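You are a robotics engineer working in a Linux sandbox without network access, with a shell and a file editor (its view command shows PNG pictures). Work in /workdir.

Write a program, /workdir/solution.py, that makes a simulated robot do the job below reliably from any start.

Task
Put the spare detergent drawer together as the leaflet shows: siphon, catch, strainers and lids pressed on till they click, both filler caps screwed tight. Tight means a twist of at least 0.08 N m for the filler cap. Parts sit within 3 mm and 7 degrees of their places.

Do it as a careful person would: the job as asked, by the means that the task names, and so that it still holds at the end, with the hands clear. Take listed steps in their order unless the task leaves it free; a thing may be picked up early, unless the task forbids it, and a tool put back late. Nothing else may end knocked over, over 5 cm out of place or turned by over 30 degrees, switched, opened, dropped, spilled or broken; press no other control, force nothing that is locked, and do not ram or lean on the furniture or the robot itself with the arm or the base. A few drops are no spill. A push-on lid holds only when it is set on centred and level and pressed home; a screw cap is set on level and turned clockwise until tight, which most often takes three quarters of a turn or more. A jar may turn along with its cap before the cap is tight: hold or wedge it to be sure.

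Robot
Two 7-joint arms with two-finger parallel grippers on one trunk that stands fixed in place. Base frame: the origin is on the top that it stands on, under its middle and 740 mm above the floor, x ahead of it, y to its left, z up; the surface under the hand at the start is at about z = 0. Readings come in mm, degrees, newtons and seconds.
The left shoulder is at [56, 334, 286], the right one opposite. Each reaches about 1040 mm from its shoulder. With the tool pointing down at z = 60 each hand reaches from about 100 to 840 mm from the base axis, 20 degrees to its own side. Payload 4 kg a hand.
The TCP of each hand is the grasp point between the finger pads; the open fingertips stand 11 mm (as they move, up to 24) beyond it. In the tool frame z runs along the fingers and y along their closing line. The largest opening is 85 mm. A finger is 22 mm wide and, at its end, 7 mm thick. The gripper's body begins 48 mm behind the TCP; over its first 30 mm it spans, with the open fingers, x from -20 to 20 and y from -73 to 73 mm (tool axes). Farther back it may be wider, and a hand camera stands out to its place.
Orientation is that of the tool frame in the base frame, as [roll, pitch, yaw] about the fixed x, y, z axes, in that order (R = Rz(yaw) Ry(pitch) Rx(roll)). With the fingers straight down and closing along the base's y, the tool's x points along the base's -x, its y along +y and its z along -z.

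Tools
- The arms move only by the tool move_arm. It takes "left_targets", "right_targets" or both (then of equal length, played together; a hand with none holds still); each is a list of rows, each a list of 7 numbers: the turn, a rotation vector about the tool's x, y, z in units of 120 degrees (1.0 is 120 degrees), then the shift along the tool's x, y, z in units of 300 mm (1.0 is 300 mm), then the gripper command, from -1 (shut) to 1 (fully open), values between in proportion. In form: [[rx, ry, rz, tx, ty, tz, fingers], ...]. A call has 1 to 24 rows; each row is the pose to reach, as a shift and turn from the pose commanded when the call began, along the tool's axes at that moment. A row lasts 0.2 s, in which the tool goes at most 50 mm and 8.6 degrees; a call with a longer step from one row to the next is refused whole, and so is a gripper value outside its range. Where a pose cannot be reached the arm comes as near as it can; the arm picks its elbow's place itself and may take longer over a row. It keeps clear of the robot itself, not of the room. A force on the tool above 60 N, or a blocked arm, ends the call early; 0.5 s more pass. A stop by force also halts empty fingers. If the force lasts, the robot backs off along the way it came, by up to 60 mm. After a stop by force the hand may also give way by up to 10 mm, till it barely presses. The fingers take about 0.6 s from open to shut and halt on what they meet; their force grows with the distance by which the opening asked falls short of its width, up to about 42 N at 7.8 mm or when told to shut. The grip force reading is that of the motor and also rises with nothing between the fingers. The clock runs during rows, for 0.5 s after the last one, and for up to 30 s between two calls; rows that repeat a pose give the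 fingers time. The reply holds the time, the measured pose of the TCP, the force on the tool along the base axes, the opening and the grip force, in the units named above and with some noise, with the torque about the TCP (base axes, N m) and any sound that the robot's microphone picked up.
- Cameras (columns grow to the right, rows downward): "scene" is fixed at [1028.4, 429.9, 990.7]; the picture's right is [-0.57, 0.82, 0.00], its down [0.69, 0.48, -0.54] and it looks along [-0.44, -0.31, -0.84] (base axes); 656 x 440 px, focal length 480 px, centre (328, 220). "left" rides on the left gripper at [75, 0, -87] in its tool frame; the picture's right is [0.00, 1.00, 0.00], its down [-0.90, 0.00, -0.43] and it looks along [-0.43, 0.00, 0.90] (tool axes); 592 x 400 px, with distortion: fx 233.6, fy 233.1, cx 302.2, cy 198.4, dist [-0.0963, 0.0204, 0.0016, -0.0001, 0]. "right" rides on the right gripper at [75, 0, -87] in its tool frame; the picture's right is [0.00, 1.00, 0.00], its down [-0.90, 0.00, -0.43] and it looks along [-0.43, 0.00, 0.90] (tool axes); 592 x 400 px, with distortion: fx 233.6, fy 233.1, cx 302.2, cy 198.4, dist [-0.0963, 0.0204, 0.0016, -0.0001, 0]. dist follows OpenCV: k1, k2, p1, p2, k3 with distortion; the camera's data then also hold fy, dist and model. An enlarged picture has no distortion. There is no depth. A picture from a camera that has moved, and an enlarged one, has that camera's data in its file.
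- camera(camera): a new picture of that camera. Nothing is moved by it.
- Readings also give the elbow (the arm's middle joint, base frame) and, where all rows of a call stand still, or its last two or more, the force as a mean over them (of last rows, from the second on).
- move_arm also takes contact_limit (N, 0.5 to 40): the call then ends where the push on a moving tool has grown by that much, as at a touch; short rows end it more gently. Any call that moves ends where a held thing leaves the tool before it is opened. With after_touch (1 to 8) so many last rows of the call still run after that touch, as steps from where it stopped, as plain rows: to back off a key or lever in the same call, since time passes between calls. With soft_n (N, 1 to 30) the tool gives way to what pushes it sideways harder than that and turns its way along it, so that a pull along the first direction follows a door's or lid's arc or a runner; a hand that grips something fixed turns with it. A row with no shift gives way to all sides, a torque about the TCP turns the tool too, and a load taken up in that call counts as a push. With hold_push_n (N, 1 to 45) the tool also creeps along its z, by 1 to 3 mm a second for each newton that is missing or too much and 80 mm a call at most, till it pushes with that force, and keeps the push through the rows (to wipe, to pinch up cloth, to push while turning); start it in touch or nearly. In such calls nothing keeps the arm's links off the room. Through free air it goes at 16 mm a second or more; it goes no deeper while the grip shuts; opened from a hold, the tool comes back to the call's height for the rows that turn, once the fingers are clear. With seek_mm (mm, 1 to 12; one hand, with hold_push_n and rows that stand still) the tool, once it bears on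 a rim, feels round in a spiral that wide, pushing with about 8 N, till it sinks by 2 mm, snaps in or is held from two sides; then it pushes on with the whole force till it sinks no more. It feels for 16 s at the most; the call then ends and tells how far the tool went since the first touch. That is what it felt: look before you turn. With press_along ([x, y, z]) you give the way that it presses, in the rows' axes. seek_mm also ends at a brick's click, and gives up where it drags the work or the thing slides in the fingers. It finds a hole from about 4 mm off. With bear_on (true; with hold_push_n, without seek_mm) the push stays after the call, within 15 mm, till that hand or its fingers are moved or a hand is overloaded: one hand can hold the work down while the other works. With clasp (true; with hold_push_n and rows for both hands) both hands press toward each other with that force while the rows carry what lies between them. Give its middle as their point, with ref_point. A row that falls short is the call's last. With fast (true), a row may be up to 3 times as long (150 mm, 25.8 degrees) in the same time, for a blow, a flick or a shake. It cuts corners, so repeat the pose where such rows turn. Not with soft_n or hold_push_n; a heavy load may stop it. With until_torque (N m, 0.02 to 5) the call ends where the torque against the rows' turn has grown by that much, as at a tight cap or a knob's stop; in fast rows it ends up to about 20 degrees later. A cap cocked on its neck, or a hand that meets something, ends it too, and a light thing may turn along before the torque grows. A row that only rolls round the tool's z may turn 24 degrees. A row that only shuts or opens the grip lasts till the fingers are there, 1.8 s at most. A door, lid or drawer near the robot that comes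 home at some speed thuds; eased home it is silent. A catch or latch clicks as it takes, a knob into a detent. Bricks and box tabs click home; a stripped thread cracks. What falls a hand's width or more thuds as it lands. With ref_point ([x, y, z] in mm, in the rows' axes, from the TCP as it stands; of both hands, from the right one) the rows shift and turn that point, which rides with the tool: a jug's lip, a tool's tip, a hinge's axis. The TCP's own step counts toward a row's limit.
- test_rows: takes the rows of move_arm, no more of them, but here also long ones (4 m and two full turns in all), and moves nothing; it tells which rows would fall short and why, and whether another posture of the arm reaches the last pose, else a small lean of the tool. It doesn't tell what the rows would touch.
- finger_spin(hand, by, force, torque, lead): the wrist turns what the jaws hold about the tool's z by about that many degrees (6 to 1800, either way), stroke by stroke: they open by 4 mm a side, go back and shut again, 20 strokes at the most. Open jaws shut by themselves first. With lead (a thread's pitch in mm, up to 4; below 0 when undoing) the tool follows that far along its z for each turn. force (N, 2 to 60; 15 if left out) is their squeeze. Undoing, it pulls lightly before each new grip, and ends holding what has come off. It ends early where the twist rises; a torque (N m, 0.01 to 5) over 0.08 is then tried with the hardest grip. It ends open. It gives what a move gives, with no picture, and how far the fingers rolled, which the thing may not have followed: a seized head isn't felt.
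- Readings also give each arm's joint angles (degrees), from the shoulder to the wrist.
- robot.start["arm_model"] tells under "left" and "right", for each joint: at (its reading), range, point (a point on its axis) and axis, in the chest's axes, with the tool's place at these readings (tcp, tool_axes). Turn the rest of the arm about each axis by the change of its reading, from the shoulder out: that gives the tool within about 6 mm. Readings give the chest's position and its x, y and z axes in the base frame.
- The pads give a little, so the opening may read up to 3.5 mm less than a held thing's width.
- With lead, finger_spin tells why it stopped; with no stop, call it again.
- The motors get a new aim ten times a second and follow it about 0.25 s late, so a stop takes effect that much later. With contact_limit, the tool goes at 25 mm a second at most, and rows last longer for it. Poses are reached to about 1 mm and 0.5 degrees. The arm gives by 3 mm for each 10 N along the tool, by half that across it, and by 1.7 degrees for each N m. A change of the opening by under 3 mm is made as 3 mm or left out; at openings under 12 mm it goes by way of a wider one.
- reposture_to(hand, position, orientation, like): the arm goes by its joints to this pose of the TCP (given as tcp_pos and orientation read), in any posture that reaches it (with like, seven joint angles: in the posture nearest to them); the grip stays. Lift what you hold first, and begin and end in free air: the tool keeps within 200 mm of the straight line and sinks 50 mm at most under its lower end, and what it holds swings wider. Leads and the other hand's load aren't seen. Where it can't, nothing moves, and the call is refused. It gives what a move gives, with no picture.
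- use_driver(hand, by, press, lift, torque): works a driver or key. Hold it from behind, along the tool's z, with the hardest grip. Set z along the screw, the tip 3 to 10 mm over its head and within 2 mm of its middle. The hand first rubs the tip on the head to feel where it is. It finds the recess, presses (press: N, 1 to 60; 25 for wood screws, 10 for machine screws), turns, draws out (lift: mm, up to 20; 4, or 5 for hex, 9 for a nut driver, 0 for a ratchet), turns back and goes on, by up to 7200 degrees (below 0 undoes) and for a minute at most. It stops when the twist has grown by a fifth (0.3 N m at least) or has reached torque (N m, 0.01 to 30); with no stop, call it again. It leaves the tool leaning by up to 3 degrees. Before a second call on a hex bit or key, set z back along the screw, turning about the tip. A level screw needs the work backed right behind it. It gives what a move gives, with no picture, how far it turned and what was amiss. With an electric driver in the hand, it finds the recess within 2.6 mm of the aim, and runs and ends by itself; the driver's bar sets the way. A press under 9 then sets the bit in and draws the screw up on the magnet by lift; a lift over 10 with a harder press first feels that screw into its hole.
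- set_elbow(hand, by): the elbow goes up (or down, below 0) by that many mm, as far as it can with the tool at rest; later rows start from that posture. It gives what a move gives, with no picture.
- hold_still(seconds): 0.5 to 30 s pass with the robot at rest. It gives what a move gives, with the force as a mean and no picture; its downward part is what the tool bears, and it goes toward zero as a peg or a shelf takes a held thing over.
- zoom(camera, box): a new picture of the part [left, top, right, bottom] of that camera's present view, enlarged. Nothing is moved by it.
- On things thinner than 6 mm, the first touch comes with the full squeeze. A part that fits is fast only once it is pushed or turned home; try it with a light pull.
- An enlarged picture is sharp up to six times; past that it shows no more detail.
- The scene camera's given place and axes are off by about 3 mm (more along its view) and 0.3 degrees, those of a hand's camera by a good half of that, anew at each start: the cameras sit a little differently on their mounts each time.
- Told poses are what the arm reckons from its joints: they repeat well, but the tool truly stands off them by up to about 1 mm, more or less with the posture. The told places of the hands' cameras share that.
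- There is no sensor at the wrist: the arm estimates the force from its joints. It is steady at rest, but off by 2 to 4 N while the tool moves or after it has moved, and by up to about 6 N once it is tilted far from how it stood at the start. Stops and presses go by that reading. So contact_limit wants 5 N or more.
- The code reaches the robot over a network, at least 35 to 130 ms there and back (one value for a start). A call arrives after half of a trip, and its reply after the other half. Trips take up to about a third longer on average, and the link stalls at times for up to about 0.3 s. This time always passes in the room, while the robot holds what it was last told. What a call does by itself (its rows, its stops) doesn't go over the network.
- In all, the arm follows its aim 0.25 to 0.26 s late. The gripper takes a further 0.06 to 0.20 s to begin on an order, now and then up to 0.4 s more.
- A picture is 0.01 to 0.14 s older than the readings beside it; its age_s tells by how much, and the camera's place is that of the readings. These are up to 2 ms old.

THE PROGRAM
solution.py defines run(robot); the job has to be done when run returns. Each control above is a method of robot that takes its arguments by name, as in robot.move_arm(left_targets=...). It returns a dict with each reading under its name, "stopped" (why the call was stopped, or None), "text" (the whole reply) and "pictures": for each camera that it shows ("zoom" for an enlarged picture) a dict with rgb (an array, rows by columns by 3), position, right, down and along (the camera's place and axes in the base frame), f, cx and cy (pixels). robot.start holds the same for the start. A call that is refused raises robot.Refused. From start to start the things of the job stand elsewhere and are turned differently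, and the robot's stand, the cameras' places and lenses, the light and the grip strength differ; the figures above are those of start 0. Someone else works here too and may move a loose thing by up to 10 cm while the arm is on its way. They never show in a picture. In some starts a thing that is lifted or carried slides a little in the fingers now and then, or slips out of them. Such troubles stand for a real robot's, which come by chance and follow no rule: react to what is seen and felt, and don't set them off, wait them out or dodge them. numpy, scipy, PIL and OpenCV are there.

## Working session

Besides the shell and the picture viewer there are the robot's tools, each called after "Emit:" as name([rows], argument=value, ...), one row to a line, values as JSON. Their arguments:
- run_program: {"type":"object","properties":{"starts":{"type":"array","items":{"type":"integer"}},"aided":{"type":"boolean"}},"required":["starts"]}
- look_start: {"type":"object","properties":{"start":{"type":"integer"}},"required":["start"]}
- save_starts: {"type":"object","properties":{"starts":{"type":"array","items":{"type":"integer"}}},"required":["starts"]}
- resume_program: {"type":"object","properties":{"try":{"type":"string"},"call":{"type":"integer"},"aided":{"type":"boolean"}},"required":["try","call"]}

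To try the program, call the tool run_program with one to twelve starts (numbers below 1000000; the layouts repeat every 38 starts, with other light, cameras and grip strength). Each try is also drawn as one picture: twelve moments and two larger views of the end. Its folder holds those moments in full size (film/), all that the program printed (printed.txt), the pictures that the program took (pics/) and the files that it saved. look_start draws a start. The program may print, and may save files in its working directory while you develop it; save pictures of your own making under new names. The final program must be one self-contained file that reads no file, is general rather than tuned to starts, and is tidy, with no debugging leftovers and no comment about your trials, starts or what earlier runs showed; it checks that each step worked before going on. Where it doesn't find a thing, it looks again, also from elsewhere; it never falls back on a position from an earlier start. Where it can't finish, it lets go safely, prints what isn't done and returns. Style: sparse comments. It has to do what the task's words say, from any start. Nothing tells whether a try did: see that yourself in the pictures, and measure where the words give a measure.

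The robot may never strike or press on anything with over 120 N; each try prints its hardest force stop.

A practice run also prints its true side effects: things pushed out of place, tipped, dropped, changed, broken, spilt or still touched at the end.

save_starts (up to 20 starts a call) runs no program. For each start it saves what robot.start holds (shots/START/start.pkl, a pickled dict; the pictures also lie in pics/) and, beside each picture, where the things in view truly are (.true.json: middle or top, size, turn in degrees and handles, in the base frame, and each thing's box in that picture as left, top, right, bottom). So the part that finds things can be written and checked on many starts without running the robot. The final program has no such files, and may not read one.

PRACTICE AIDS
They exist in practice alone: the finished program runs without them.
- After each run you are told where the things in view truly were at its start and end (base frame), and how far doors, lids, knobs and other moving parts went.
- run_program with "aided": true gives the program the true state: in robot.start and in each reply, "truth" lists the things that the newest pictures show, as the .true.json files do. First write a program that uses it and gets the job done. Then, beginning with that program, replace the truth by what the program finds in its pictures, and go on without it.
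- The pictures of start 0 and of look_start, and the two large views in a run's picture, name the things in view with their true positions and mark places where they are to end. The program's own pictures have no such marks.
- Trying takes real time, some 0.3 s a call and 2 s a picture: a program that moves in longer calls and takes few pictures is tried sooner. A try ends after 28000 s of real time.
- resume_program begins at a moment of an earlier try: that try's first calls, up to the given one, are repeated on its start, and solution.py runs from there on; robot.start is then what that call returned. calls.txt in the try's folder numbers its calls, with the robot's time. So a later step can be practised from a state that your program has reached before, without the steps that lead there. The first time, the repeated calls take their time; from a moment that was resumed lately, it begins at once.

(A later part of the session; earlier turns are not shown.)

View /tmp/m.png

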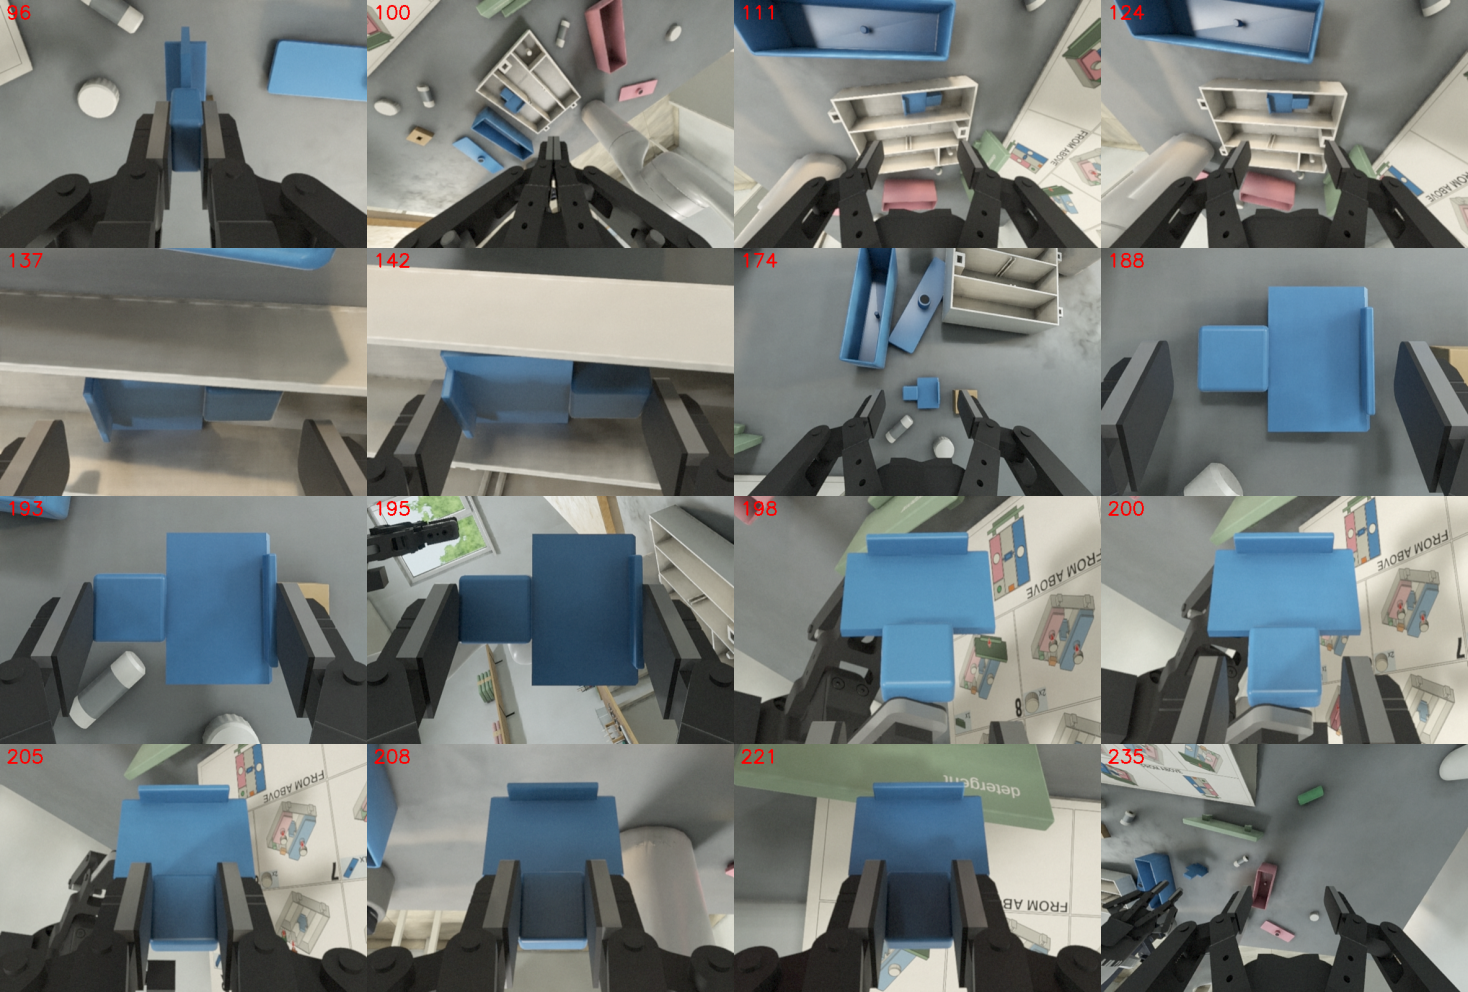

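```bash
cd /workdir && export OPENBLAS_NUM_THREADS=1 && sed -i "s/t\['turn'\]/[v for k,v in t.items() if 'turn' in k or 'yaw' in k]/" /tmp/v.py && python3 /tmp/v.py
```

```text
173 [200.  220.   22.5] 59.99999999999999 178 [([260.0, -226.0, 23.0], [-86.0])] []
429 [200.  220.   22.5] 59.99999999999999 434 [([260.0, -226.0, 23.0], [-86.0])] []
449 [200.  220.   22.5] 59.99999999999999 454 [([258.0, -207.0, 23.0], [-90.0])] []
678 [200.  220.   22.5] 59.99999999999999 678 [([263.0, -199.0, 23.0], [-92.0])] []
682 [200.  220.   22.5] 59.99999999999999 678 [([263.0, -199.0, 23.0], [-92.0])] []
[339.2 -99.9 165.3] [ 53.3  35.2  -5.8  84.8   3.8  60.4 150.1] [ 1.3 -0.3 -2.2] [ 274.4 -333.9  242.8]
[(104, 10), (118, 1), (139, 7), (147, 1), (150, 1), (153, 1), (155, 1), (157, 8), (178, 15), (194, 17), (212, 13), (226, 10), (238, 14), (253, 14), (268, 15), (286, 12), (300, 9), (310, 1), (312, 11), (324, 8), (333, 16), (350, 11), (363, 1), (366, 1), (368, 1), (370, 6), (378, 14), (394, 7), (402, 1), (406, 11), (418, 12), (432, 5), (439, 1), (441, 5), (448, 1), (452, 6), (460, 6), (468, 1)]
```

```bash
cd /workdir && for f in $(grep -l "take tray" runs/0[3-7]*/log.txt); do echo "== $f"; grep -A4 "take tray" $f | grep -v "low s\|^--\|recover" | sed 's/  */ /g' | cut -c1-95; grep -A3 "set_down tray" $f | grep "cont=6" | sed 's/.* o / o /'; done | head -120
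```

```text
== runs/053_start1/log.txt
 233.9 #212 take tray cost 19 right
 259.2 fit9 check_load tray s=0.54 n=1.51 d=[0.3 -0.2 -0.1] r=[-0.1 -0.3 -0. ]
 259.2 fit10 check_load tray s=0.54 n=1.49 d=[1.1 -1.7 -1.1] r=[-0.2 -0.2 0.1]
 259.2 #222 pour tray cost 15 right
 564.1 #410 take tray cost 18 right
 576.8 fit37 check_load tray s=0.55 n=1.42 d=[0.4 -0.2 -0.1] r=[-0. -0.4 -0.2]
 576.8 fit38 check_load tray s=0.61 n=1.42 d=[0.2 0.2 -0.9] r=[0.2 -0.2 -0.2]
 576.8 #420 pour tray cost 15 right
 o 2.6
 o 3.3
== runs/053_start17/log.txt
 237.0 #208 take tray cost 25 right
 254.5 fit26 check_load tray s=0.61 n=0.48 d=[-0.4 0.6 0. ] r=[0.4 -0.2 -0.4]
 254.5 fit27 check_load tray s=0.61 n=0.48 d=[-0.4 0.6 -0. ] r=[0.4 -0.2 -0.5]
 254.5 #219 pour tray cost 16 right
 721.3 #464 take tray cost 24 right
 738.4 fit70 check_load tray s=0.61 n=0.48 d=[-0.4 0.4 -0. ] r=[0.3 0. -0.1]
 738.4 fit71 check_load tray s=0.62 n=0.48 d=[-0.3 0.4 -0.3] r=[0.5 0.2 -0.1]
 738.4 #475 pour tray cost 16 right
== runs/053_start21/log.txt
 74.0 #92 take tray cost 22 left
 74.0 #92 make_way right
 102.7 fit9 check_load tray s=0.66 n=0.99 d=[0.2 0.1 -0.1] r=[0.4 -0.4 0.1]
 102.7 fit10 check_load tray s=0.70 n=1.03 d=[0.1 0. -0.9] r=[-0.2 -0.5 0.1]
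1170.3 #710 take tray cost 19 right
1170.3 #710 make_way left
1206.5 fit21 check_load tray s=0.45 n=1.52 d=[0.2 0.2 -0. ] r=[-0.3 -0.7 -0.2]
1206.5 fit22 check_load tray s=0.56 n=1.52 d=[-0.3 0.6 -1.2] r=[0.4 -0.5 -0.1]
 o 2.9
== runs/053_start25/log.txt
1120.2 #905 take tray cost 19 left
1153.9 fit23 check_load tray s=0.75 n=1.00 d=[0.3 0. -0.1] r=[-0.1 -0.5 0. ]
1153.9 fit24 check_load tray s=0.79 n=0.99 d=[0.2 0.1 -0.8] r=[-0. -0. 0.]
1153.9 #915 pour tray cost 15 left
== runs/053_start29/log.txt
2255.1 #2144 take tray cost 20 left
2255.1 #2144 make_way right
2280.2 fit144 check_load tray s=0.75 n=1.00 d=[-1.2 0.1 -0. ] r=[-0.1 0.1 -0.1]
2280.2 fit145 check_load tray s=0.75 n=1.00 d=[-1.2 0.1 -0. ] r=[-0.1 0.2 -0.1]
 o 31.9
== runs/053_start9/log.txt
 68.1 #79 take tray cost 18 left
 92.6 fit9 check_load tray s=0.78 n=0.42 d=[0.4 -0.1 -0. ] r=[-0.3 -0.1 0. ]
 92.6 fit10 check_load tray s=0.78 n=0.42 d=[0.4 -0.1 0.1] r=[-0.3 -0.1 0. ]
 92.6 #89 pour tray cost 15 left
 354.4 #232 take tray cost 18 left
 376.2 fit43 check_load tray s=0.82 n=0.43 d=[0.5 -0. 0. ] r=[-0.3 0.1 -0.1]
 376.2 fit44 check_load tray s=0.82 n=0.43 d=[0.4 -0. 0.3] r=[-0.3 -0.1 -0.2]
 376.2 #245 pour tray cost 15 left
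2061.7 #1650 take tray cost 19 left
2078.6 fit204 check_load tray s=0.59 n=1.56 d=[-0.1 -0.4 -0.1] r=[-0.4 0.1 -0.2]
2078.6 fit205 check_load tray s=0.60 n=1.56 d=[0. -0.3 -0.5] r=[-0.3 -0. -0.2]
2078.6 #1661 pour tray cost 15 left
 o 3.2
 o 3.2
 o 2.8
== runs/054_start11/log.txt
 243.1 #261 take tray cost 30 left
 264.5 fit9 check_load tray s=0.66 n=0.49 d=[-0.5 0.2 -0. ] r=[0.1 -0.1 -0.4]
 264.5 fit10 check_load tray s=0.67 n=0.49 d=[-0.4 0.2 -0.6] r=[0.1 0.2 -0.4]
 264.5 #272 pour tray cost 18 left
1295.5 #1103 take tray cost 20 right
1316.8 fit101 check_load tray s=0.72 n=0.48 d=[0.3 0.2 -0. ] r=[-0.3 -0.3 0.1]
1316.8 fit102 check_load tray s=0.73 n=0.48 d=[0.3 0.2 -0.1] r=[-0.3 -0.4 0.1]
1316.8 #1114 pour tray cost 15 right
 o 2.8
 o 2.8
== runs/054_start15/log.txt
 233.2 #209 take tray cost 19 left
 233.2 #209 make_way right
 255.2 fit45 check_load tray s=0.67 n=1.00 d=[-1.1 0.1 -0.1] r=[-0.4 -0.3 -0.1]
 255.2 fit46 check_load tray s=0.71 n=0.99 d=[-1.2 0.2 -0.8] r=[-0.3 0.3 -0. ]
 o 2.9
== runs/054_start23/log.txt
 75.9 #122 take tray cost 19 left
 75.9 #122 make_way right
 112.0 fit9 check_load tray s=0.52 n=1.56 d=[-1.8 -0. -0.1] r=[0.5 -0.4 -0.4]
 112.0 fit10 check_load tray s=0.54 n=1.51 d=[0.6 0.3 -1. ] r=[0.4 -0.1 -0.3]
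1492.8 #1250 take tray cost 20 right
1518.4 fit188 check_load tray s=0.58 n=1.08 d=[-0.4 0.3 -0. ] r=[0.5 -0.5 -0.2]
1518.4 fit189 check_load tray s=0.62 n=1.08 d=[-0.5 0.2 -1.1] r=[0.5 0.3 -0.3]
1518.4 #1261 pour tray cost 15 right
 o 2.8
 o 32.1
== runs/054_start31/log.txt
 173.1 #146 take tray cost 19 left
 194.9 fit29 check_load tray s=0.54 n=1.56 d=[0.5 -0.3 -0. ] r=[-0. 0.8 -0.5]
 194.9 fit30 check_load tray s=0.63 n=1.56 d=[0.7 -0.3 -1.3] r=[-0.3 0. -0.4]
 194.9 #157 pour tray cost 15 left
1127.7 #860 take tray cost 19 right
1127.7 #860 make_way left
1149.4 fit133 check_load tray s=0.69 n=1.08 d=[-0.4 0.5 -0.1] r=[0.4 -0.6 -0.3]
1149.4 fit134 check_load tray s=0.74 n=1.08 d=[-0.5 0.4 -1.2] r=[0.5 0.3 -0.3]
 o 2.9
 o 3.1
== runs/056_start509/log.txt
 239.3 #215 take tray cost 19 left
 239.3 #215 make_way right
 258.1 fit10 check_load tray s=0.54 n=1.50 d=[-1.2 0.6 -0. ] r=[0.3 -0.4 -0.4]
 258.1 fit11 check_load tray s=0.59 n=1.51 d=[-1.3 0.7 -0.8] r=[0.5 0.1 -0.4]
 o 2.8
== runs/057_start12/log.txt
 188.3 #165 take tray cost 19 right
 188.3 #165 make_way left
 210.3 fit29 check_load tray s=0.73 n=1.08 d=[0.5 0.2 0. ] r=[0.3 0.4 -0.1]
 210.3 fit30 check_load tray s=0.75 n=1.08 d=[0.6 0.2 0.5] r=[0.4 0.1 -0.1]
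 o 3.3
== runs/063_start531/log.txt
2681.5 #2736 take tray cost 21 right
2706.2 fit81 check_load tray s=0.59 n=0.79 d=[-0.3 -0.1 0. ] r=[-0.1 0.1 -0.1]
2706.2 fit82 check_load tray s=0.60 n=0.79 d=[-0.3 -0.1 0.4] r=[-0.3 -0.1 -0.3]
 o 3.0
== runs/070_start3/log.txt
 528.2 #442 take tray cost 17 left
 549.9 #451 move_arm stopped in row 3 (left hand): the held thing left the tool 
 549.9 TROUBLE the left hand did not arrive: stopped in row 3 (left hand): the held thing left 
 684.3 #560 take tray cost 21 right
 684.3 #560 make_way left
 710.0 fit48 check_load tray s=0.71 n=1.38 d=[-0.6 -0.3 -0.1] r=[-0.4 -0. 0.2]
```

```bash
cd /workdir && grep -A3 "set_down tray" runs/071_start581/log.txt runs/070_start3/log.txt | grep "cont=6" | sed 's/.* o / o /'; grep -l "cannot be slid\|out of reach$" runs/0[3-7]*/log.txt | head; grep -h -B1 -A12 "slide_drawer" runs/06[0-8]*/log.txt | grep "slide_drawer\|take " | sed 's/  */ /g' | cut -c1-80 | head -20; grep -n "def table_grid" -A4 src/*.py;  ./ex 071_start5 612 740 30; grep -h "DROP\|STAYED\|LIES\|TROUBLE\|get_out\|drag\|pour\|put_aside" runs/071_start{7,12,30}/log.txt | grep -v slipped | sed 's/  */ /g; s/powder //g' | cut -c1-110
```

```text
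 o 0.0
 o 2.9
runs/036_start147/log.txt
runs/036_start148/log.txt
runs/037_start157/log.txt
runs/037_start164/log.txt
runs/037_start169/log.txt
runs/037_start177/log.txt
runs/039_start206/log.txt
runs/049_start13/log.txt
runs/049_start5/log.txt
runs/053_start1/log.txt
 841.6 #691 slide_drawer
 859.5 #703 take filler cap of the softener lid cost 21 right
 893.5 #722 take filler cap of the softener lid cost 5 left
src/g_search.py:8:def table_grid(step, x=(-160, 1100), y=(-1100, 1100)):
src/g_search.py-9-    return np.stack(np.meshgrid(np.arange(*x, step), np.arange(*y, step), 0.0), -1).reshape(-1, 3)
src/g_search.py-10-
src/g_search.py-11-
src/g_search.py-12-def table_balance(view):
 612.0 DROP powder flap from [ 363.5 -227.1 84.6]
 614.9 TROUBLE the powder flap has slipped from the left hand
   (16 empty scans)
 738.8 TROUBLE not found: powder flap
 738.8 #536 get_out powder flap tray
 738.8 #536 pour tray cost 20 right
 738.8 #536 take tray cost 20 right

 72.8 DROP flap from [281.4 -37.4 84.9]
 127.4 LIES flap [284.2 -43.7 33.2] tilt 42 TRUE ([284.0, -46.0, 35.0], 41, [4.0, 67.0])
 159.7 STAYED True TRUE ([339.0, -47.0, 23.0], 0)
 167.6 DROP flap from [399.6 0.5 85. ]
 175.1 LIES flap [370. 6.2 14.8] tilt 95 TRUE ([370.0, 5.0, 18.0], 97, [-6.0, 41.0])
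 204.0 STAYED True TRUE ([339.0, -45.0, 23.0], 0)
 236.8 DROP flap from [296.4 -39.8 85.2]
 245.8 #242 get_out flap tray
 245.8 #242 pour tray cost 23 right
 269.4 #252 pour tray cost 15 right
 292.0 TROUBLE the right hand did not arrive: out of reach
 294.5 #260 pour tray cost 15 right
 306.4 TROUBLE the right hand has no free way
 310.4 #265 pour tray cost 15 right
 317.5 TROUBLE the right hand has no free way
 320.9 #269 pour tray cost 15 right
 327.0 TROUBLE the right hand has no free way
 330.9 #273 pour tray cost 16 right
 330.9 TROUBLE reposture_to was refused: it found no way there; nothing moved
 372.0 #290 put_aside tray
 395.8 LIES flap [ 100.7 -178.8 8.5] tilt 95 TRUE ([101.0, -179.0, 9.0], 95, [-5.0, 22.0])
 442.6 LIES flap [ 120. -120. 8.6] tilt 95 TRUE ([99.0, -178.0, 108.0], 95, [94.0, 122.0])
 469.8 DROP flap from [306.8 15.7 85.3]
 477.0 #349 get_out flap tray
 477.0 #349 pour tray cost 24 left
 504.7 #359 pour tray cost 15 left
 538.2 #377 put_aside tray
 565.2 LIES flap [204.5 -38.9 8.6] tilt 95 TRUE ([205.0, -39.0, 9.0], 95, [-5.0, 22.0])
 608.7 LIES flap [ 120. -120. 8.6] tilt 95 TRUE ([204.0, -38.0, 110.0], 95, [97.0, 124.0])
 643.0 DROP flap from [405.2 0. 84.9]
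 649.8 LIES flap [382.9 4.6 19.1] tilt 100 TRUE ([383.0, 3.0, 18.0], 97, [-6.0, 41.0])
 668.3 LIES flap [382.8 4. 16.2] tilt 97 TRUE ([383.0, 3.0, 18.0], 97, [-6.0, 41.0])
 698.0 STAYED True TRUE ([337.0, -47.0, 23.0], 0)
 56.9 DROP flap from [272. 114.8 84.5]
 66.8 LIES flap [293. 115.8 30.7] tilt 49 TRUE ([293.0, 118.0, 33.0], 50, [4.0, 62.0])
 102.1 STAYED True TRUE ([331.0, 111.0, 23.0], 0)
 110.1 DROP flap from [276.2 170.5 84.7]
 117.0 LIES flap [322.7 168.2 17. ] tilt 85 TRUE ([324.0, 168.0, 18.0], 97, [-6.0, 41.0])
 134.4 LIES flap [323.4 168.7 16.9] tilt 95 TRUE ([324.0, 168.0, 18.0], 97, [-6.0, 41.0])
 166.9 STAYED False TRUE ([329.0, 113.0, 100.0], 8)
 173.7 STAYED True TRUE ([322.0, 112.0, 23.0], 0)
 188.8 LIES flap [ 140. -140. 8.6] tilt 95 TRUE ([326.0, 168.0, 118.0], 96, [88.0, 147.0])
 217.6 DROP flap from [285.7 169.2 84.4]
 298.8 LIES flap [285. 174.8 31.1] tilt 91 TRUE ([286.0, 175.0, 31.0], 90, [4.0, 58.0])
 335.4 STAYED True TRUE ([322.0, 112.0, 23.0], 0)
 357.8 LIES flap [120. 60. 32.] tilt 0 TRUE ([286.0, 176.0, 128.0], 90, [101.0, 155.0])
 394.9 DROP flap from [383. 164.2 84.8]
 400.7 LIES flap [369.7 168.6 12.3] tilt 95 TRUE ([367.0, 167.0, 18.0], 97, [-6.0, 41.0])
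 426.7 LIES flap [368.7 165.8 16.3] tilt 97 TRUE ([367.0, 167.0, 18.0], 97, [-6.0, 41.0])
 457.4 STAYED True TRUE ([322.0, 111.0, 23.0], 0)
 474.7 LIES flap [ 140. -140. 8.6] tilt 95 TRUE ([369.0, 166.0, 115.0], 97, [91.0, 139.0])
 503.5 DROP flap from [366.8 165. 85.1]
 509.6 #436 get_out flap tray
 509.6 #436 pour tray cost 21 left
 530.7 #446 pour tray cost 17 left
 561.0 #465 put_aside tray
 573.0 TROUBLE the left hand has no free way
 601.4 #477 put_aside softener tank
 613.2 TROUBLE the softener tank is no longer where it was
 643.6 LIES flap [134.3 0.8 8.6] tilt 95 TRUE ([135.0, 2.0, 9.0], 95, [-5.0, 22.0])
 693.6 LIES flap [220. -60. 8.6] tilt 95 TRUE ([135.0, 2.0, 109.0], 95, [95.0, 122.0])
 57.8 DROP flap from [266.1 -2.4 85.2]
 65.7 LIES flap [291.6 2. 35.7] tilt 0 TRUE ([291.0, 4.0, 36.0], 0, [4.0, 68.0])
 92.5 STAYED True TRUE ([325.0, 0.0, 23.0], 0)
 101.3 DROP flap from [380.1 55.8 84.7]
 135.5 LIES flap [399.9 67.8 40. ] tilt 31 TRUE ([402.0, 69.0, 37.0], 29, [4.0, 71.0])
 186.3 STAYED True TRUE ([326.0, 0.0, 23.0], 0)
 190.2 TROUBLE reposture_to was refused: it found no way there; nothing moved
 202.2 DROP flap from [383.7 56.3 84.8]
 213.0 LIES flap [352.6 55.7 16.4] tilt 97 TRUE ([354.0, 56.0, 18.0], 97, [-6.0, 41.0])
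 244.2 STAYED False TRUE ([327.0, 0.0, 110.0], 9)
 251.4 STAYED True TRUE ([327.0, 1.0, 23.0], 0)
 266.6 LIES flap [120. 100. 8.6] tilt 95 TRUE ([355.0, 55.0, 120.0], 97, [91.0, 148.0])
 300.5 DROP flap from [372.2 55. 84.7]
 308.3 LIES flap [338.6 56.4 16.6] tilt 97 TRUE ([340.0, 57.0, 18.0], 97, [-6.0, 41.0])
 340.5 STAYED False TRUE ([328.0, 1.0, 103.0], 0)
 347.5 STAYED True TRUE ([329.0, 2.0, 23.0], 0)
 362.7 LIES flap [120. 100. 8.6] tilt 95 TRUE ([340.0, 56.0, 117.0], 97, [88.0, 147.0])
 395.1 DROP flap from [269. 0.2 85.2]
 401.9 LIES flap [295.4 -0.4 12.3] tilt 95 TRUE ([295.0, 2.0, 13.0], 95, [-1.0, 26.0])
 437.4 STAYED True TRUE ([329.0, 2.0, 23.0], 0)
 453.8 LIES flap [120. 100. 8.6] tilt 95 TRUE ([294.0, 2.0, 109.0], 95, [96.0, 123.0])
```

```bash
cd /workdir && export OPENBLAS_NUM_THREADS=1 && grep -l "cannot be slid\|is out of reach" runs/0[3-7]*/log.txt; python3 - <<'E'
exec(open('dev/sub.py').read())
sub('src/e_hand.py',"self.opening < self.held_width - 5:","self.opening < max(self.held_width - 5, 0.35 * self.held_width):")
sub('src/f_plan.py',
"""    def __init__(self, hands, leaflet, things):
        self.hands, self.leaflet, self.things = hands, leaflet, things
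""","""    def __init__(self, hands, leaflet, tray, things):
        self.hands, self.leaflet, self.tray, self.things = hands, leaflet, tray, things
""",
"        best = self.part.parent and self.onward(self.takes, True)\n",
"        tray = self.room.tray\n        best = None if self.part is tray or tray.carried else self.onward(self.takes, True)\n",
"self.room.things[0]","self.room.tray",
"        if part is not tray and tray.tumbled:\n","        if part is not tray:\n",
"""            offer.cost = offer.cost + offer.grasps.costs + self.whims
""","""            offer.cost += offer.grasps.costs + self.whims + (0 if offer.hand.load in (None, part) else np.inf)
""",
"""    def relays(self, any_way=False):""","""    def carry_near(self, T):
        \"\"\"A leg that takes the part to a pose or, for want of room, close to it; None if there is none.\"\"\"
        places = (shifted(T, step) for step in sorted(table_grid(10, (-60, 61), (-60, 61)), key=np.linalg.norm))
        legs = (self.carry(place) for place in places if self.has_room(place, 2))
        return next(itertools.islice(filter(None, legs), 3 * self.failures, None), None)

    def relays(self, any_way=False):""")
sub('src/h_sight.py',"Room(self.hands, self.leaflet, self.things)","Room(self.hands, self.leaflet, self.tray, self.things)",
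"    def travel(self, hand, T, q, then=None):","    def travel(self, hand, T, q, then=None, meeting=False):",
"        meeting = hand.other.load is not None\n","")
sub('src/i_job.py',"self.travel(second, tool(70), meeting.second)","self.travel(second, tool(70), meeting.second, meeting=True)",
"touches, 0.1) for hand in self.hands]","touches, 0.1) for hand in self.hands if hand.load is None]",
"""            leg = place is not None and planner.failures < 2 and planner.has_room(place, 0) and planner.carry(place)
            self.follow(part, leg or planner.next_leg(by_table=True))
""","""            self.follow(part, place is not None and planner.carry_near(place) or planner.next_leg(by_table=True))
""",
"at a given place if there is room","near a given place if there is room",
"""        part.forget()
        part.looks, part.hideouts = 0,""","""        if part.known:
            part.put(part.T, vessel)
        part.looks, part.hideouts = 0,""",
"""                self.find_again(part)
        if vessel.carried""","""                self.find_again(part)
                if not Planner(self.room, vessel).carry_near(stood):
                    self.put_aside(part)
        if part.base is vessel:
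            part.forget()
        if vessel.carried""",
"""        vessel.content.last_seen, vessel.content = spot, None
""","""        vessel.content.forget()
        vessel.content.last_seen, vessel.content = spot, None
""",
"""        take = min(Planner(self.room, flap).at_rest""","""        if not flap.fast:
            return self.put_aside(self.tray, target)
        take = min(Planner(self.room, flap).at_rest""",
"        if not flap.fast or not np.isfinite(take.cost[i]):","        if not np.isfinite(take.cost[i]):")
E
cat > /tmp/v.py <<'E'
exec(open('/workdir/dev/replay.py').read())
R='runs/071_start5'
TR=pickle.load(open(R+'/truth.pkl','rb'))
G=groups(R,435,536); print([(g[0],len(g)) for g in G])
print([(t['centre'],t['tilt'],t['foot_top_z']) for g in G for t in TR.get(g[0],[]) if 'flap' in t['name']])
ims=[]
for n in [g[0] for g in G][:12]:
    im=pic(R,n)['rgb'][:,:,::-1].copy()
    im=cv2.resize(im,(592,400)); im=(255*(im/255)**.7).astype(np.uint8)
    cv2.putText(im,str(n),(10,30),0,1,(0,0,255),2); ims.append(im)
sheet(ims,4,.62)
E
python3 /tmp/v.py; cat src/g_search.py
```

```text
runs/037_start177/log.txt
[(435, 1), (444, 9), (454, 5), (460, 8), (469, 4), (474, 5), (483, 1), (485, 1), (488, 1), (491, 5), (498, 2), (502, 1), (504, 8), (513, 8), (523, 9), (533, 1), (536, 1)]
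[([160.0, 39.0, 109.0], 95, [95.0, 122.0]), ([348.0, -230.0, 31.0], 90, [4.0, 58.0]), ([348.0, -230.0, 31.0], 90, [4.0, 58.0]), ([348.0, -230.0, 31.0], 90, [4.0, 58.0]), ([348.0, -230.0, 31.0], 90, [4.0, 58.0]), ([348.0, -230.0, 31.0], 90, [4.0, 58.0]), ([348.0, -230.0, 31.0], 90, [4.0, 58.0]), ([348.0, -230.0, 31.0], 90, [4.0, 58.0]), ([348.0, -230.0, 31.0], 90, [4.0, 58.0]), ([348.0, -230.0, 31.0], 90, [4.0, 58.0]), ([348.0, -230.0, 31.0], 90, [4.0, 58.0]), ([348.0, -230.0, 31.0], 90, [4.0, 58.0]), ([348.0, -230.0, 31.0], 90, [4.0, 58.0]), ([348.0, -230.0, 31.0], 90, [4.0, 58.0]), ([348.0, -230.0, 31.0], 90, [4.0, 58.0]), ([348.0, -230.0, 31.0], 90, [4.0, 58.0]), ([348.0, -230.0, 31.0], 90, [4.0, 58.0])]


# ---------------------------------------------------------------- spotting things by their colour

SIGHT = 750.0  # mm within which a hand's camera is trusted to find a part


def table_grid(step, x=(-160, 1100), y=(-1100, 1100)):
    return np.stack(np.meshgrid(np.arange(*x, step), np.arange(*y, step), 0.0), -1).reshape(-1, 3)


def table_balance(view):
    """The gains that make the table grey 100; it is colder than the pale things on it."""
    spots = table_grid(10, (100, 560), (-450, 450))
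    colours = view.colours(view.project(spots[view.sees(spots)]), 1.5)
    a, b = chroma(colours)
    plain = np.hypot(a - np.median(a), b - np.median(b)) < 0.2
    low, high = np.percentile((a - b)[plain], (10, 45))
    return 100 / np.median(colours[plain & (a - b >= low) & (a - b <= high)], 0)


def probes(shape, eye, depth, count=28):
    """Pairs of points just inside and just outside a shape's outline."""
    at, _, out, length, rim = shape.edges_from(eye)
    pairs = at[:, None] + out[:, None] * [[-depth], [depth]]
    covered = shape.hides(eye, (2 * pairs - eye).reshape(-1, 3), slack=0).reshape(-1, 2)
    run = np.cumsum(length * (rim & covered[:, 0] & ~covered[:, 1]) + 1e-9)
    return pairs[np.searchsorted(run, (np.arange(count) + 0.5) / count * run[-1])]


def probe_depth(kind):
    return max(3.0, kind.shape.reach / 14)


@functools.cache
def probe_table(kind, way):
    """The probes of a thing that lies in one of its ways, for all slopes and bearings of the line of sight."""
    rest, shape = kind.rests[way], kind.coloured
    eyes = [[shape.middle + 700 * rest[:3, :3].T @ turn(Z, bearing) @ turn(Y, slope) @ Z
             for bearing in range(10, 370, 20)] for slope in range(7, 75, 15)]
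    return apply(rest, [[probes(shape, eye, probe_depth(kind)) for eye in row] for row in eyes]).astype(np.float32)


def sample(image, pixels):
    flat = np.asarray(pixels, np.float32).reshape(-1, 2)
    rows = np.resize(flat, (len(flat) // 1000 + 1, 1000, 2))
    values = cv2.remap(image, rows, None, cv2.INTER_LINEAR, borderValue=np.nan)
    return values.ravel()[:len(flat)].reshape(pixels.shape[:-1])


def clearness(likeness, needed):
    """How evenly the pairs of probes have the colour inside and not outside; hidden probes are NaN."""
    worth = np.clip(3 * (likeness[..., 0] - likeness[..., 1]), 0, 1)
    count = np.isfinite(worth).sum(-1)
    mean, square = (np.nansum(worth ** k, -1) / np.maximum(count, 1) for k in (1, 2))
    return (mean - 0.5 * np.sqrt(np.maximum(square - mean ** 2, 0))) * np.clip(count / needed, 0, 1) ** 1.5


def uncovered(view, others):
    """The pixels that show the table or things not yet known."""
    pixels = np.stack(np.meshgrid(*(np.arange(1, n, 3) for n in view.size)), -1)
    seen = view.sees(view.on_level(pixels.reshape(-1, 2), 2), others).reshape(pixels.shape[:2])
    seen = cv2.resize(seen.astype(np.uint8), view.size, interpolation=cv2.INTER_NEAREST)
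    return cv2.erode(seen, np.ones((3, 3))) > 0


def colour_map(kind, view, mask, shaded):
    """How much each pixel has a kind's colour, and the same averaged over the kind's size."""
    size = kind.shape.reach * view.f / view.eye[2]
    likeness = kind.tint(cv2.GaussianBlur(view.rgb, (0, 0), 0.22 * probe_depth(kind)))
    if kind.tint is white:
        levels = np.clip(np.where(mask, likeness, 0) * 100 + 100, 0, 255).astype(np.uint8)
        ground = cv2.medianBlur(levels, 2 * min(int(1.5 * size), 100) + 1).astype(np.float32)
        if shaded:  # it may lie in a shadow that is not much wider than itself
            width = int(1.5 * np.median(kind.shape.high - kind.shape.low) * size / kind.shape.reach)
            ground = np.minimum(ground, cv2.morphologyEx(levels, cv2.MORPH_OPEN, np.ones((width, width))) + 8.0)
        likeness -= ground / 100 - 1
    likeness = np.clip(likeness, 0, 1)
    return np.where(mask, likeness, np.nan), cv2.GaussianBlur(np.minimum(likeness, 0.4) * mask, (0, 0), 0.4 * size)


def sightings(kind, views, masks, ways=1, most=8, level=0.0, shaded=False):
    """Poses on a level at which the views show a kind's colour in its outline, the clearest first."""
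    depth, reach = probe_depth(kind), kind.shape.reach
    maps = [colour_map(kind, view, mask, shaded) for view, mask in zip(views, masks)]
    spots = table_grid(1.3 * depth) + level * Z
    spots = spots[np.min([np.linalg.norm(spots - view.eye, axis=1) for view in views], 0) < SIGHT + reach]
    if not len(spots):
        return []
    middles = spots + apply(kind.rests[0], kind.shape.middle)
    mass = np.nansum([sample(blobs, view.project(middles)) for view, (_, blobs) in zip(views, maps)], 0)
    spots = spots[np.argsort(-mass)[:np.clip((mass > 0.04).sum(), 1, 5000)]].astype(np.float32)
    found = []
    for way, rest in enumerate(kind.rests[:ways]):
        period = 360 / kind.turns if abs(rest[2, 2]) > 0.99 else 360
        yaws = np.linspace(0, period, 1 if period < 20 else int(period * reach / (80 * depth)), endpoint=False)
        sights = [unit(view.eye - spots - apply(rest, kind.shape.middle)) for view in views]
        scores = []
        for yaw in yaws:
            samples = []
            for view, sight, (likeness, _) in zip(views, sights, maps):
                slope = np.minimum(np.degrees(np.arccos(sight[:, 2])) // 15, 4).astype(int)
                bearing = ((np.degrees(np.arctan2(sight[:, 1], sight[:, 0])) - yaw) // 20 % 18).astype(int)
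                pairs = probe_table(kind, way)[slope, bearing].reshape(len(spots), -1, 3) @ turn(Z, -yaw)
                samples.append(sample(likeness, view.project(pairs + spots[:, None])))
            scores.append(clearness(np.concatenate(samples, 1).reshape(len(spots), -1, 2), 10 + 10 * len(views)))
        scores = np.array(scores)
        for _ in range(most):
            k, i = np.unravel_index(scores.argmax(), scores.shape)
            if scores[k, i] < 0.2:
                break
            found.append((scores[k, i], pose(turn(Z, yaws[k]), spots[i]) @ rest))
            alike = np.abs((yaws - yaws[k] + period / 2) % period - period / 2) < 45
            close = np.linalg.norm(spots - spots[i], axis=1) < reach
            scores[close & (alike[:, None] | (scores < 0.6 * scores[k, i]))] = 0
    return [T for _, T in sorted(found, key=lambda pair: -pair[0])[:most]]


def stands_out(kind, T, views, others, vessel=None):
    """How clearly the views show a kind's colour within its outline at a pose; a vessel round it tints its edges."""
    samples, depth = [], probe_depth(kind) * (2.2 if vessel else 0.7)
    beside = [(shape, at) for shape, at in others if not vessel or shape is not vessel.shape]
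    for view in views:
        pairs = apply(T, probes(kind.coloured, apply(inverse(T), view.eye), depth, 40))
        pixels = view.project(pairs)
        seen = view.sees(pairs[:, 0], others) & view.sees(view.on_level(pixels[:, 1], pairs[:, 1, 2].min() - 1), beside)
        samples.append(np.where(seen[:, None], kind.tint(view.colours(pixels, 1.5)), np.nan))
    return clearness(np.concatenate(samples), 10 + 12 * len(views))


def hollowness(kind, T, view, others, least_facing):
    """How much darker a view shows a thing's mouth than its rim; NaN where it does not show them."""
    pairs, facing = apply(T, kind.mouth), np.sign(kind.mouth[0, 0, 2] - 1) * T[:3, 2]
    pairs = pairs[view.sees(pairs[:, 0], others) & view.sees(pairs[:, 1], others)
                  & (unit(view.eye - pairs[:, 1]) @ facing > least_facing)]
    if len(pairs) < 12:
        return np.nan
    levels = np.log(view.colours(view.project(pairs), 1).sum(-1) + 20)
    return np.median(levels[:, 0] - levels[:, 1:].min(1))
```

View /tmp/m.png

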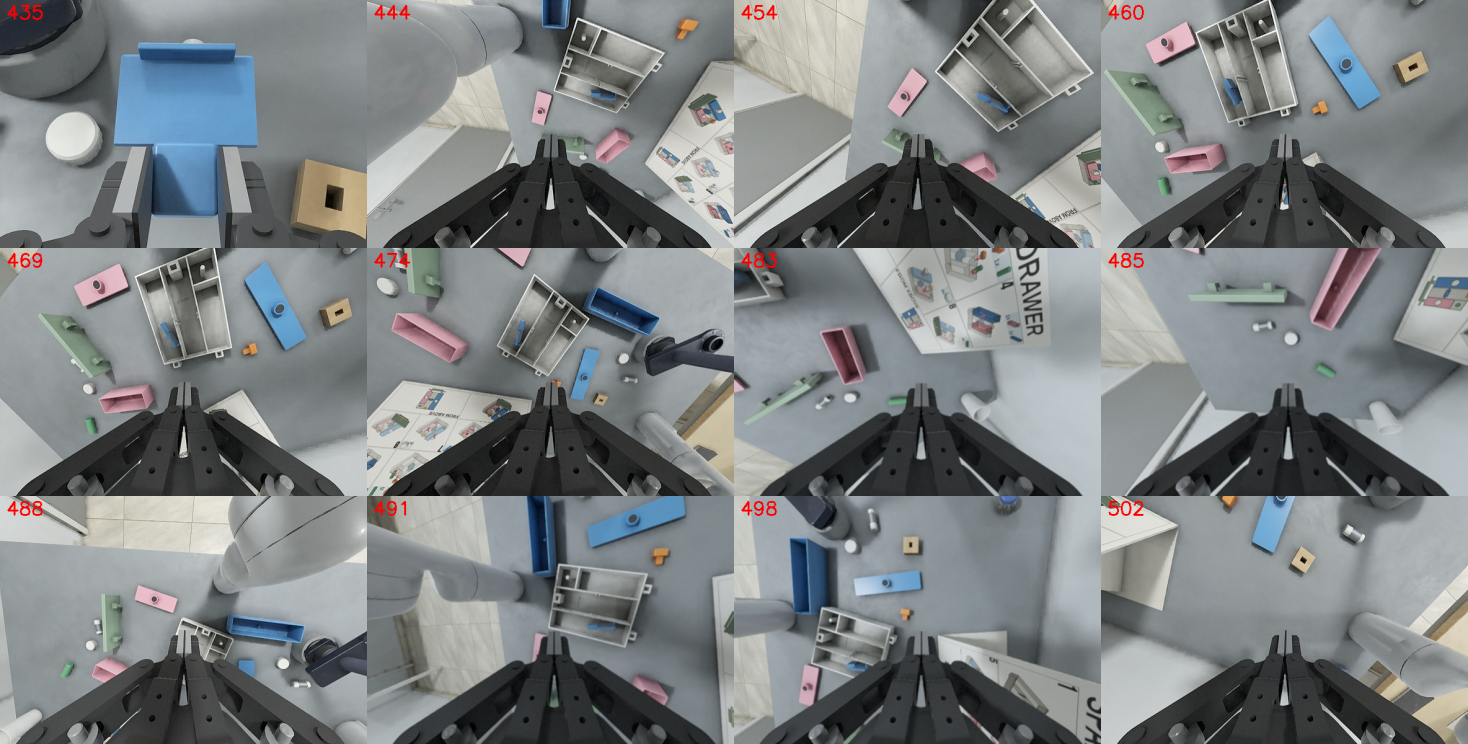

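```bash
cd /workdir && export OPENBLAS_NUM_THREADS=1 && cat > dev/e28.py <<'E'
# stress (after e27): the tray is displaced unnoticed, later it slips while it is poured
_LEFT[0]=0; _MAXT=1500; _SLIP=[1]
def _open(hand):
    rows=hand.rows(hand.aim,25,3)
    for r in rows: r[6]=min((hand.opening+25)/42.5-1,1)
    hand.call('move_arm',**{hand.name+'_targets':rows}); hand.feel(hand.T)
_ct=Planner.can_take
def can_take(self,T=None):
    if self.part.name=='powder flap' and T is None and not self.part.carried and self.room.tray.encloses(self.part.middle): return False
    return _ct(self,T)
Planner.can_take=can_take
_sd=Job.set_down
def set_down(self,p,leg):
    if p is self.tray and _SLIP[0] and _LEFT[0]==1:
        _SLIP[0]=0; hand=p.base; g=leg.give; tool=lambda h=0:raised(leg.target@g.turn[0]@inverse(p.local),h)
        self.travel(hand,tool(g.rise[0]),g.q[0],tool()); hand.feel(shifted(hand.aim@pose(turn(Z,_rng.normal(0,20))),np.r_[_rng.normal(0,30,2),0])); log('DROP tray'); _open(hand)
    return _sd(self,p,leg)
Job.set_down=set_down
def run(robot):
    job=Job(robot); res=''
    try:
        job.survey(); p=job.parts[0]; t=job.tray; T0=t.T
        pl=Planner(job.room,t); legs=[]
        for k in range(200):
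            T=pose(turn(Z,_rng.uniform(0,360)),(_rng.uniform(180,420),_rng.uniform(-300,300),0))
            b=t.shape.boxes.at(shifted(T,16*Z))
            if np.linalg.norm((T-T0)[:3,3])+angle_between(T,T0)>110 and b.gap(job.room.obstacles(t))[0]>0 and (l:=pl.carry(shifted(T,30*Z))): legs.append((-np.linalg.norm((T-T0)[:3,3]),k,l))
        if legs:
            T=min(legs)[2].target
            job.persist(t,lambda _,pl:job.follow(t,pl.carry(T)),lambda:t.gripped is not None and not t.carried); log('DROP tray at',T[:3,3]); t.put(T0)
        job.persist(p,job.toward_seat,lambda:p.fast); res+='a' if legs else '-'
        p.fast=False; _LEFT[0]=2
        while not p.fast:
            n=_LEFT[0]; job.persist(p,job.toward_seat,lambda:p.fast or _LEFT[0]!=n)
        print('OK',res)
    except Exception: log(traceback.format_exc()[-900:]); print('FAIL',res,_LEFT)
    pickle.dump(_ALL,open('truth.pkl','wb'))
E
python3 dev/build.py dev/spy.py dev/e20.py dev/e27.py dev/e28.py
```

```text
(no output)
```

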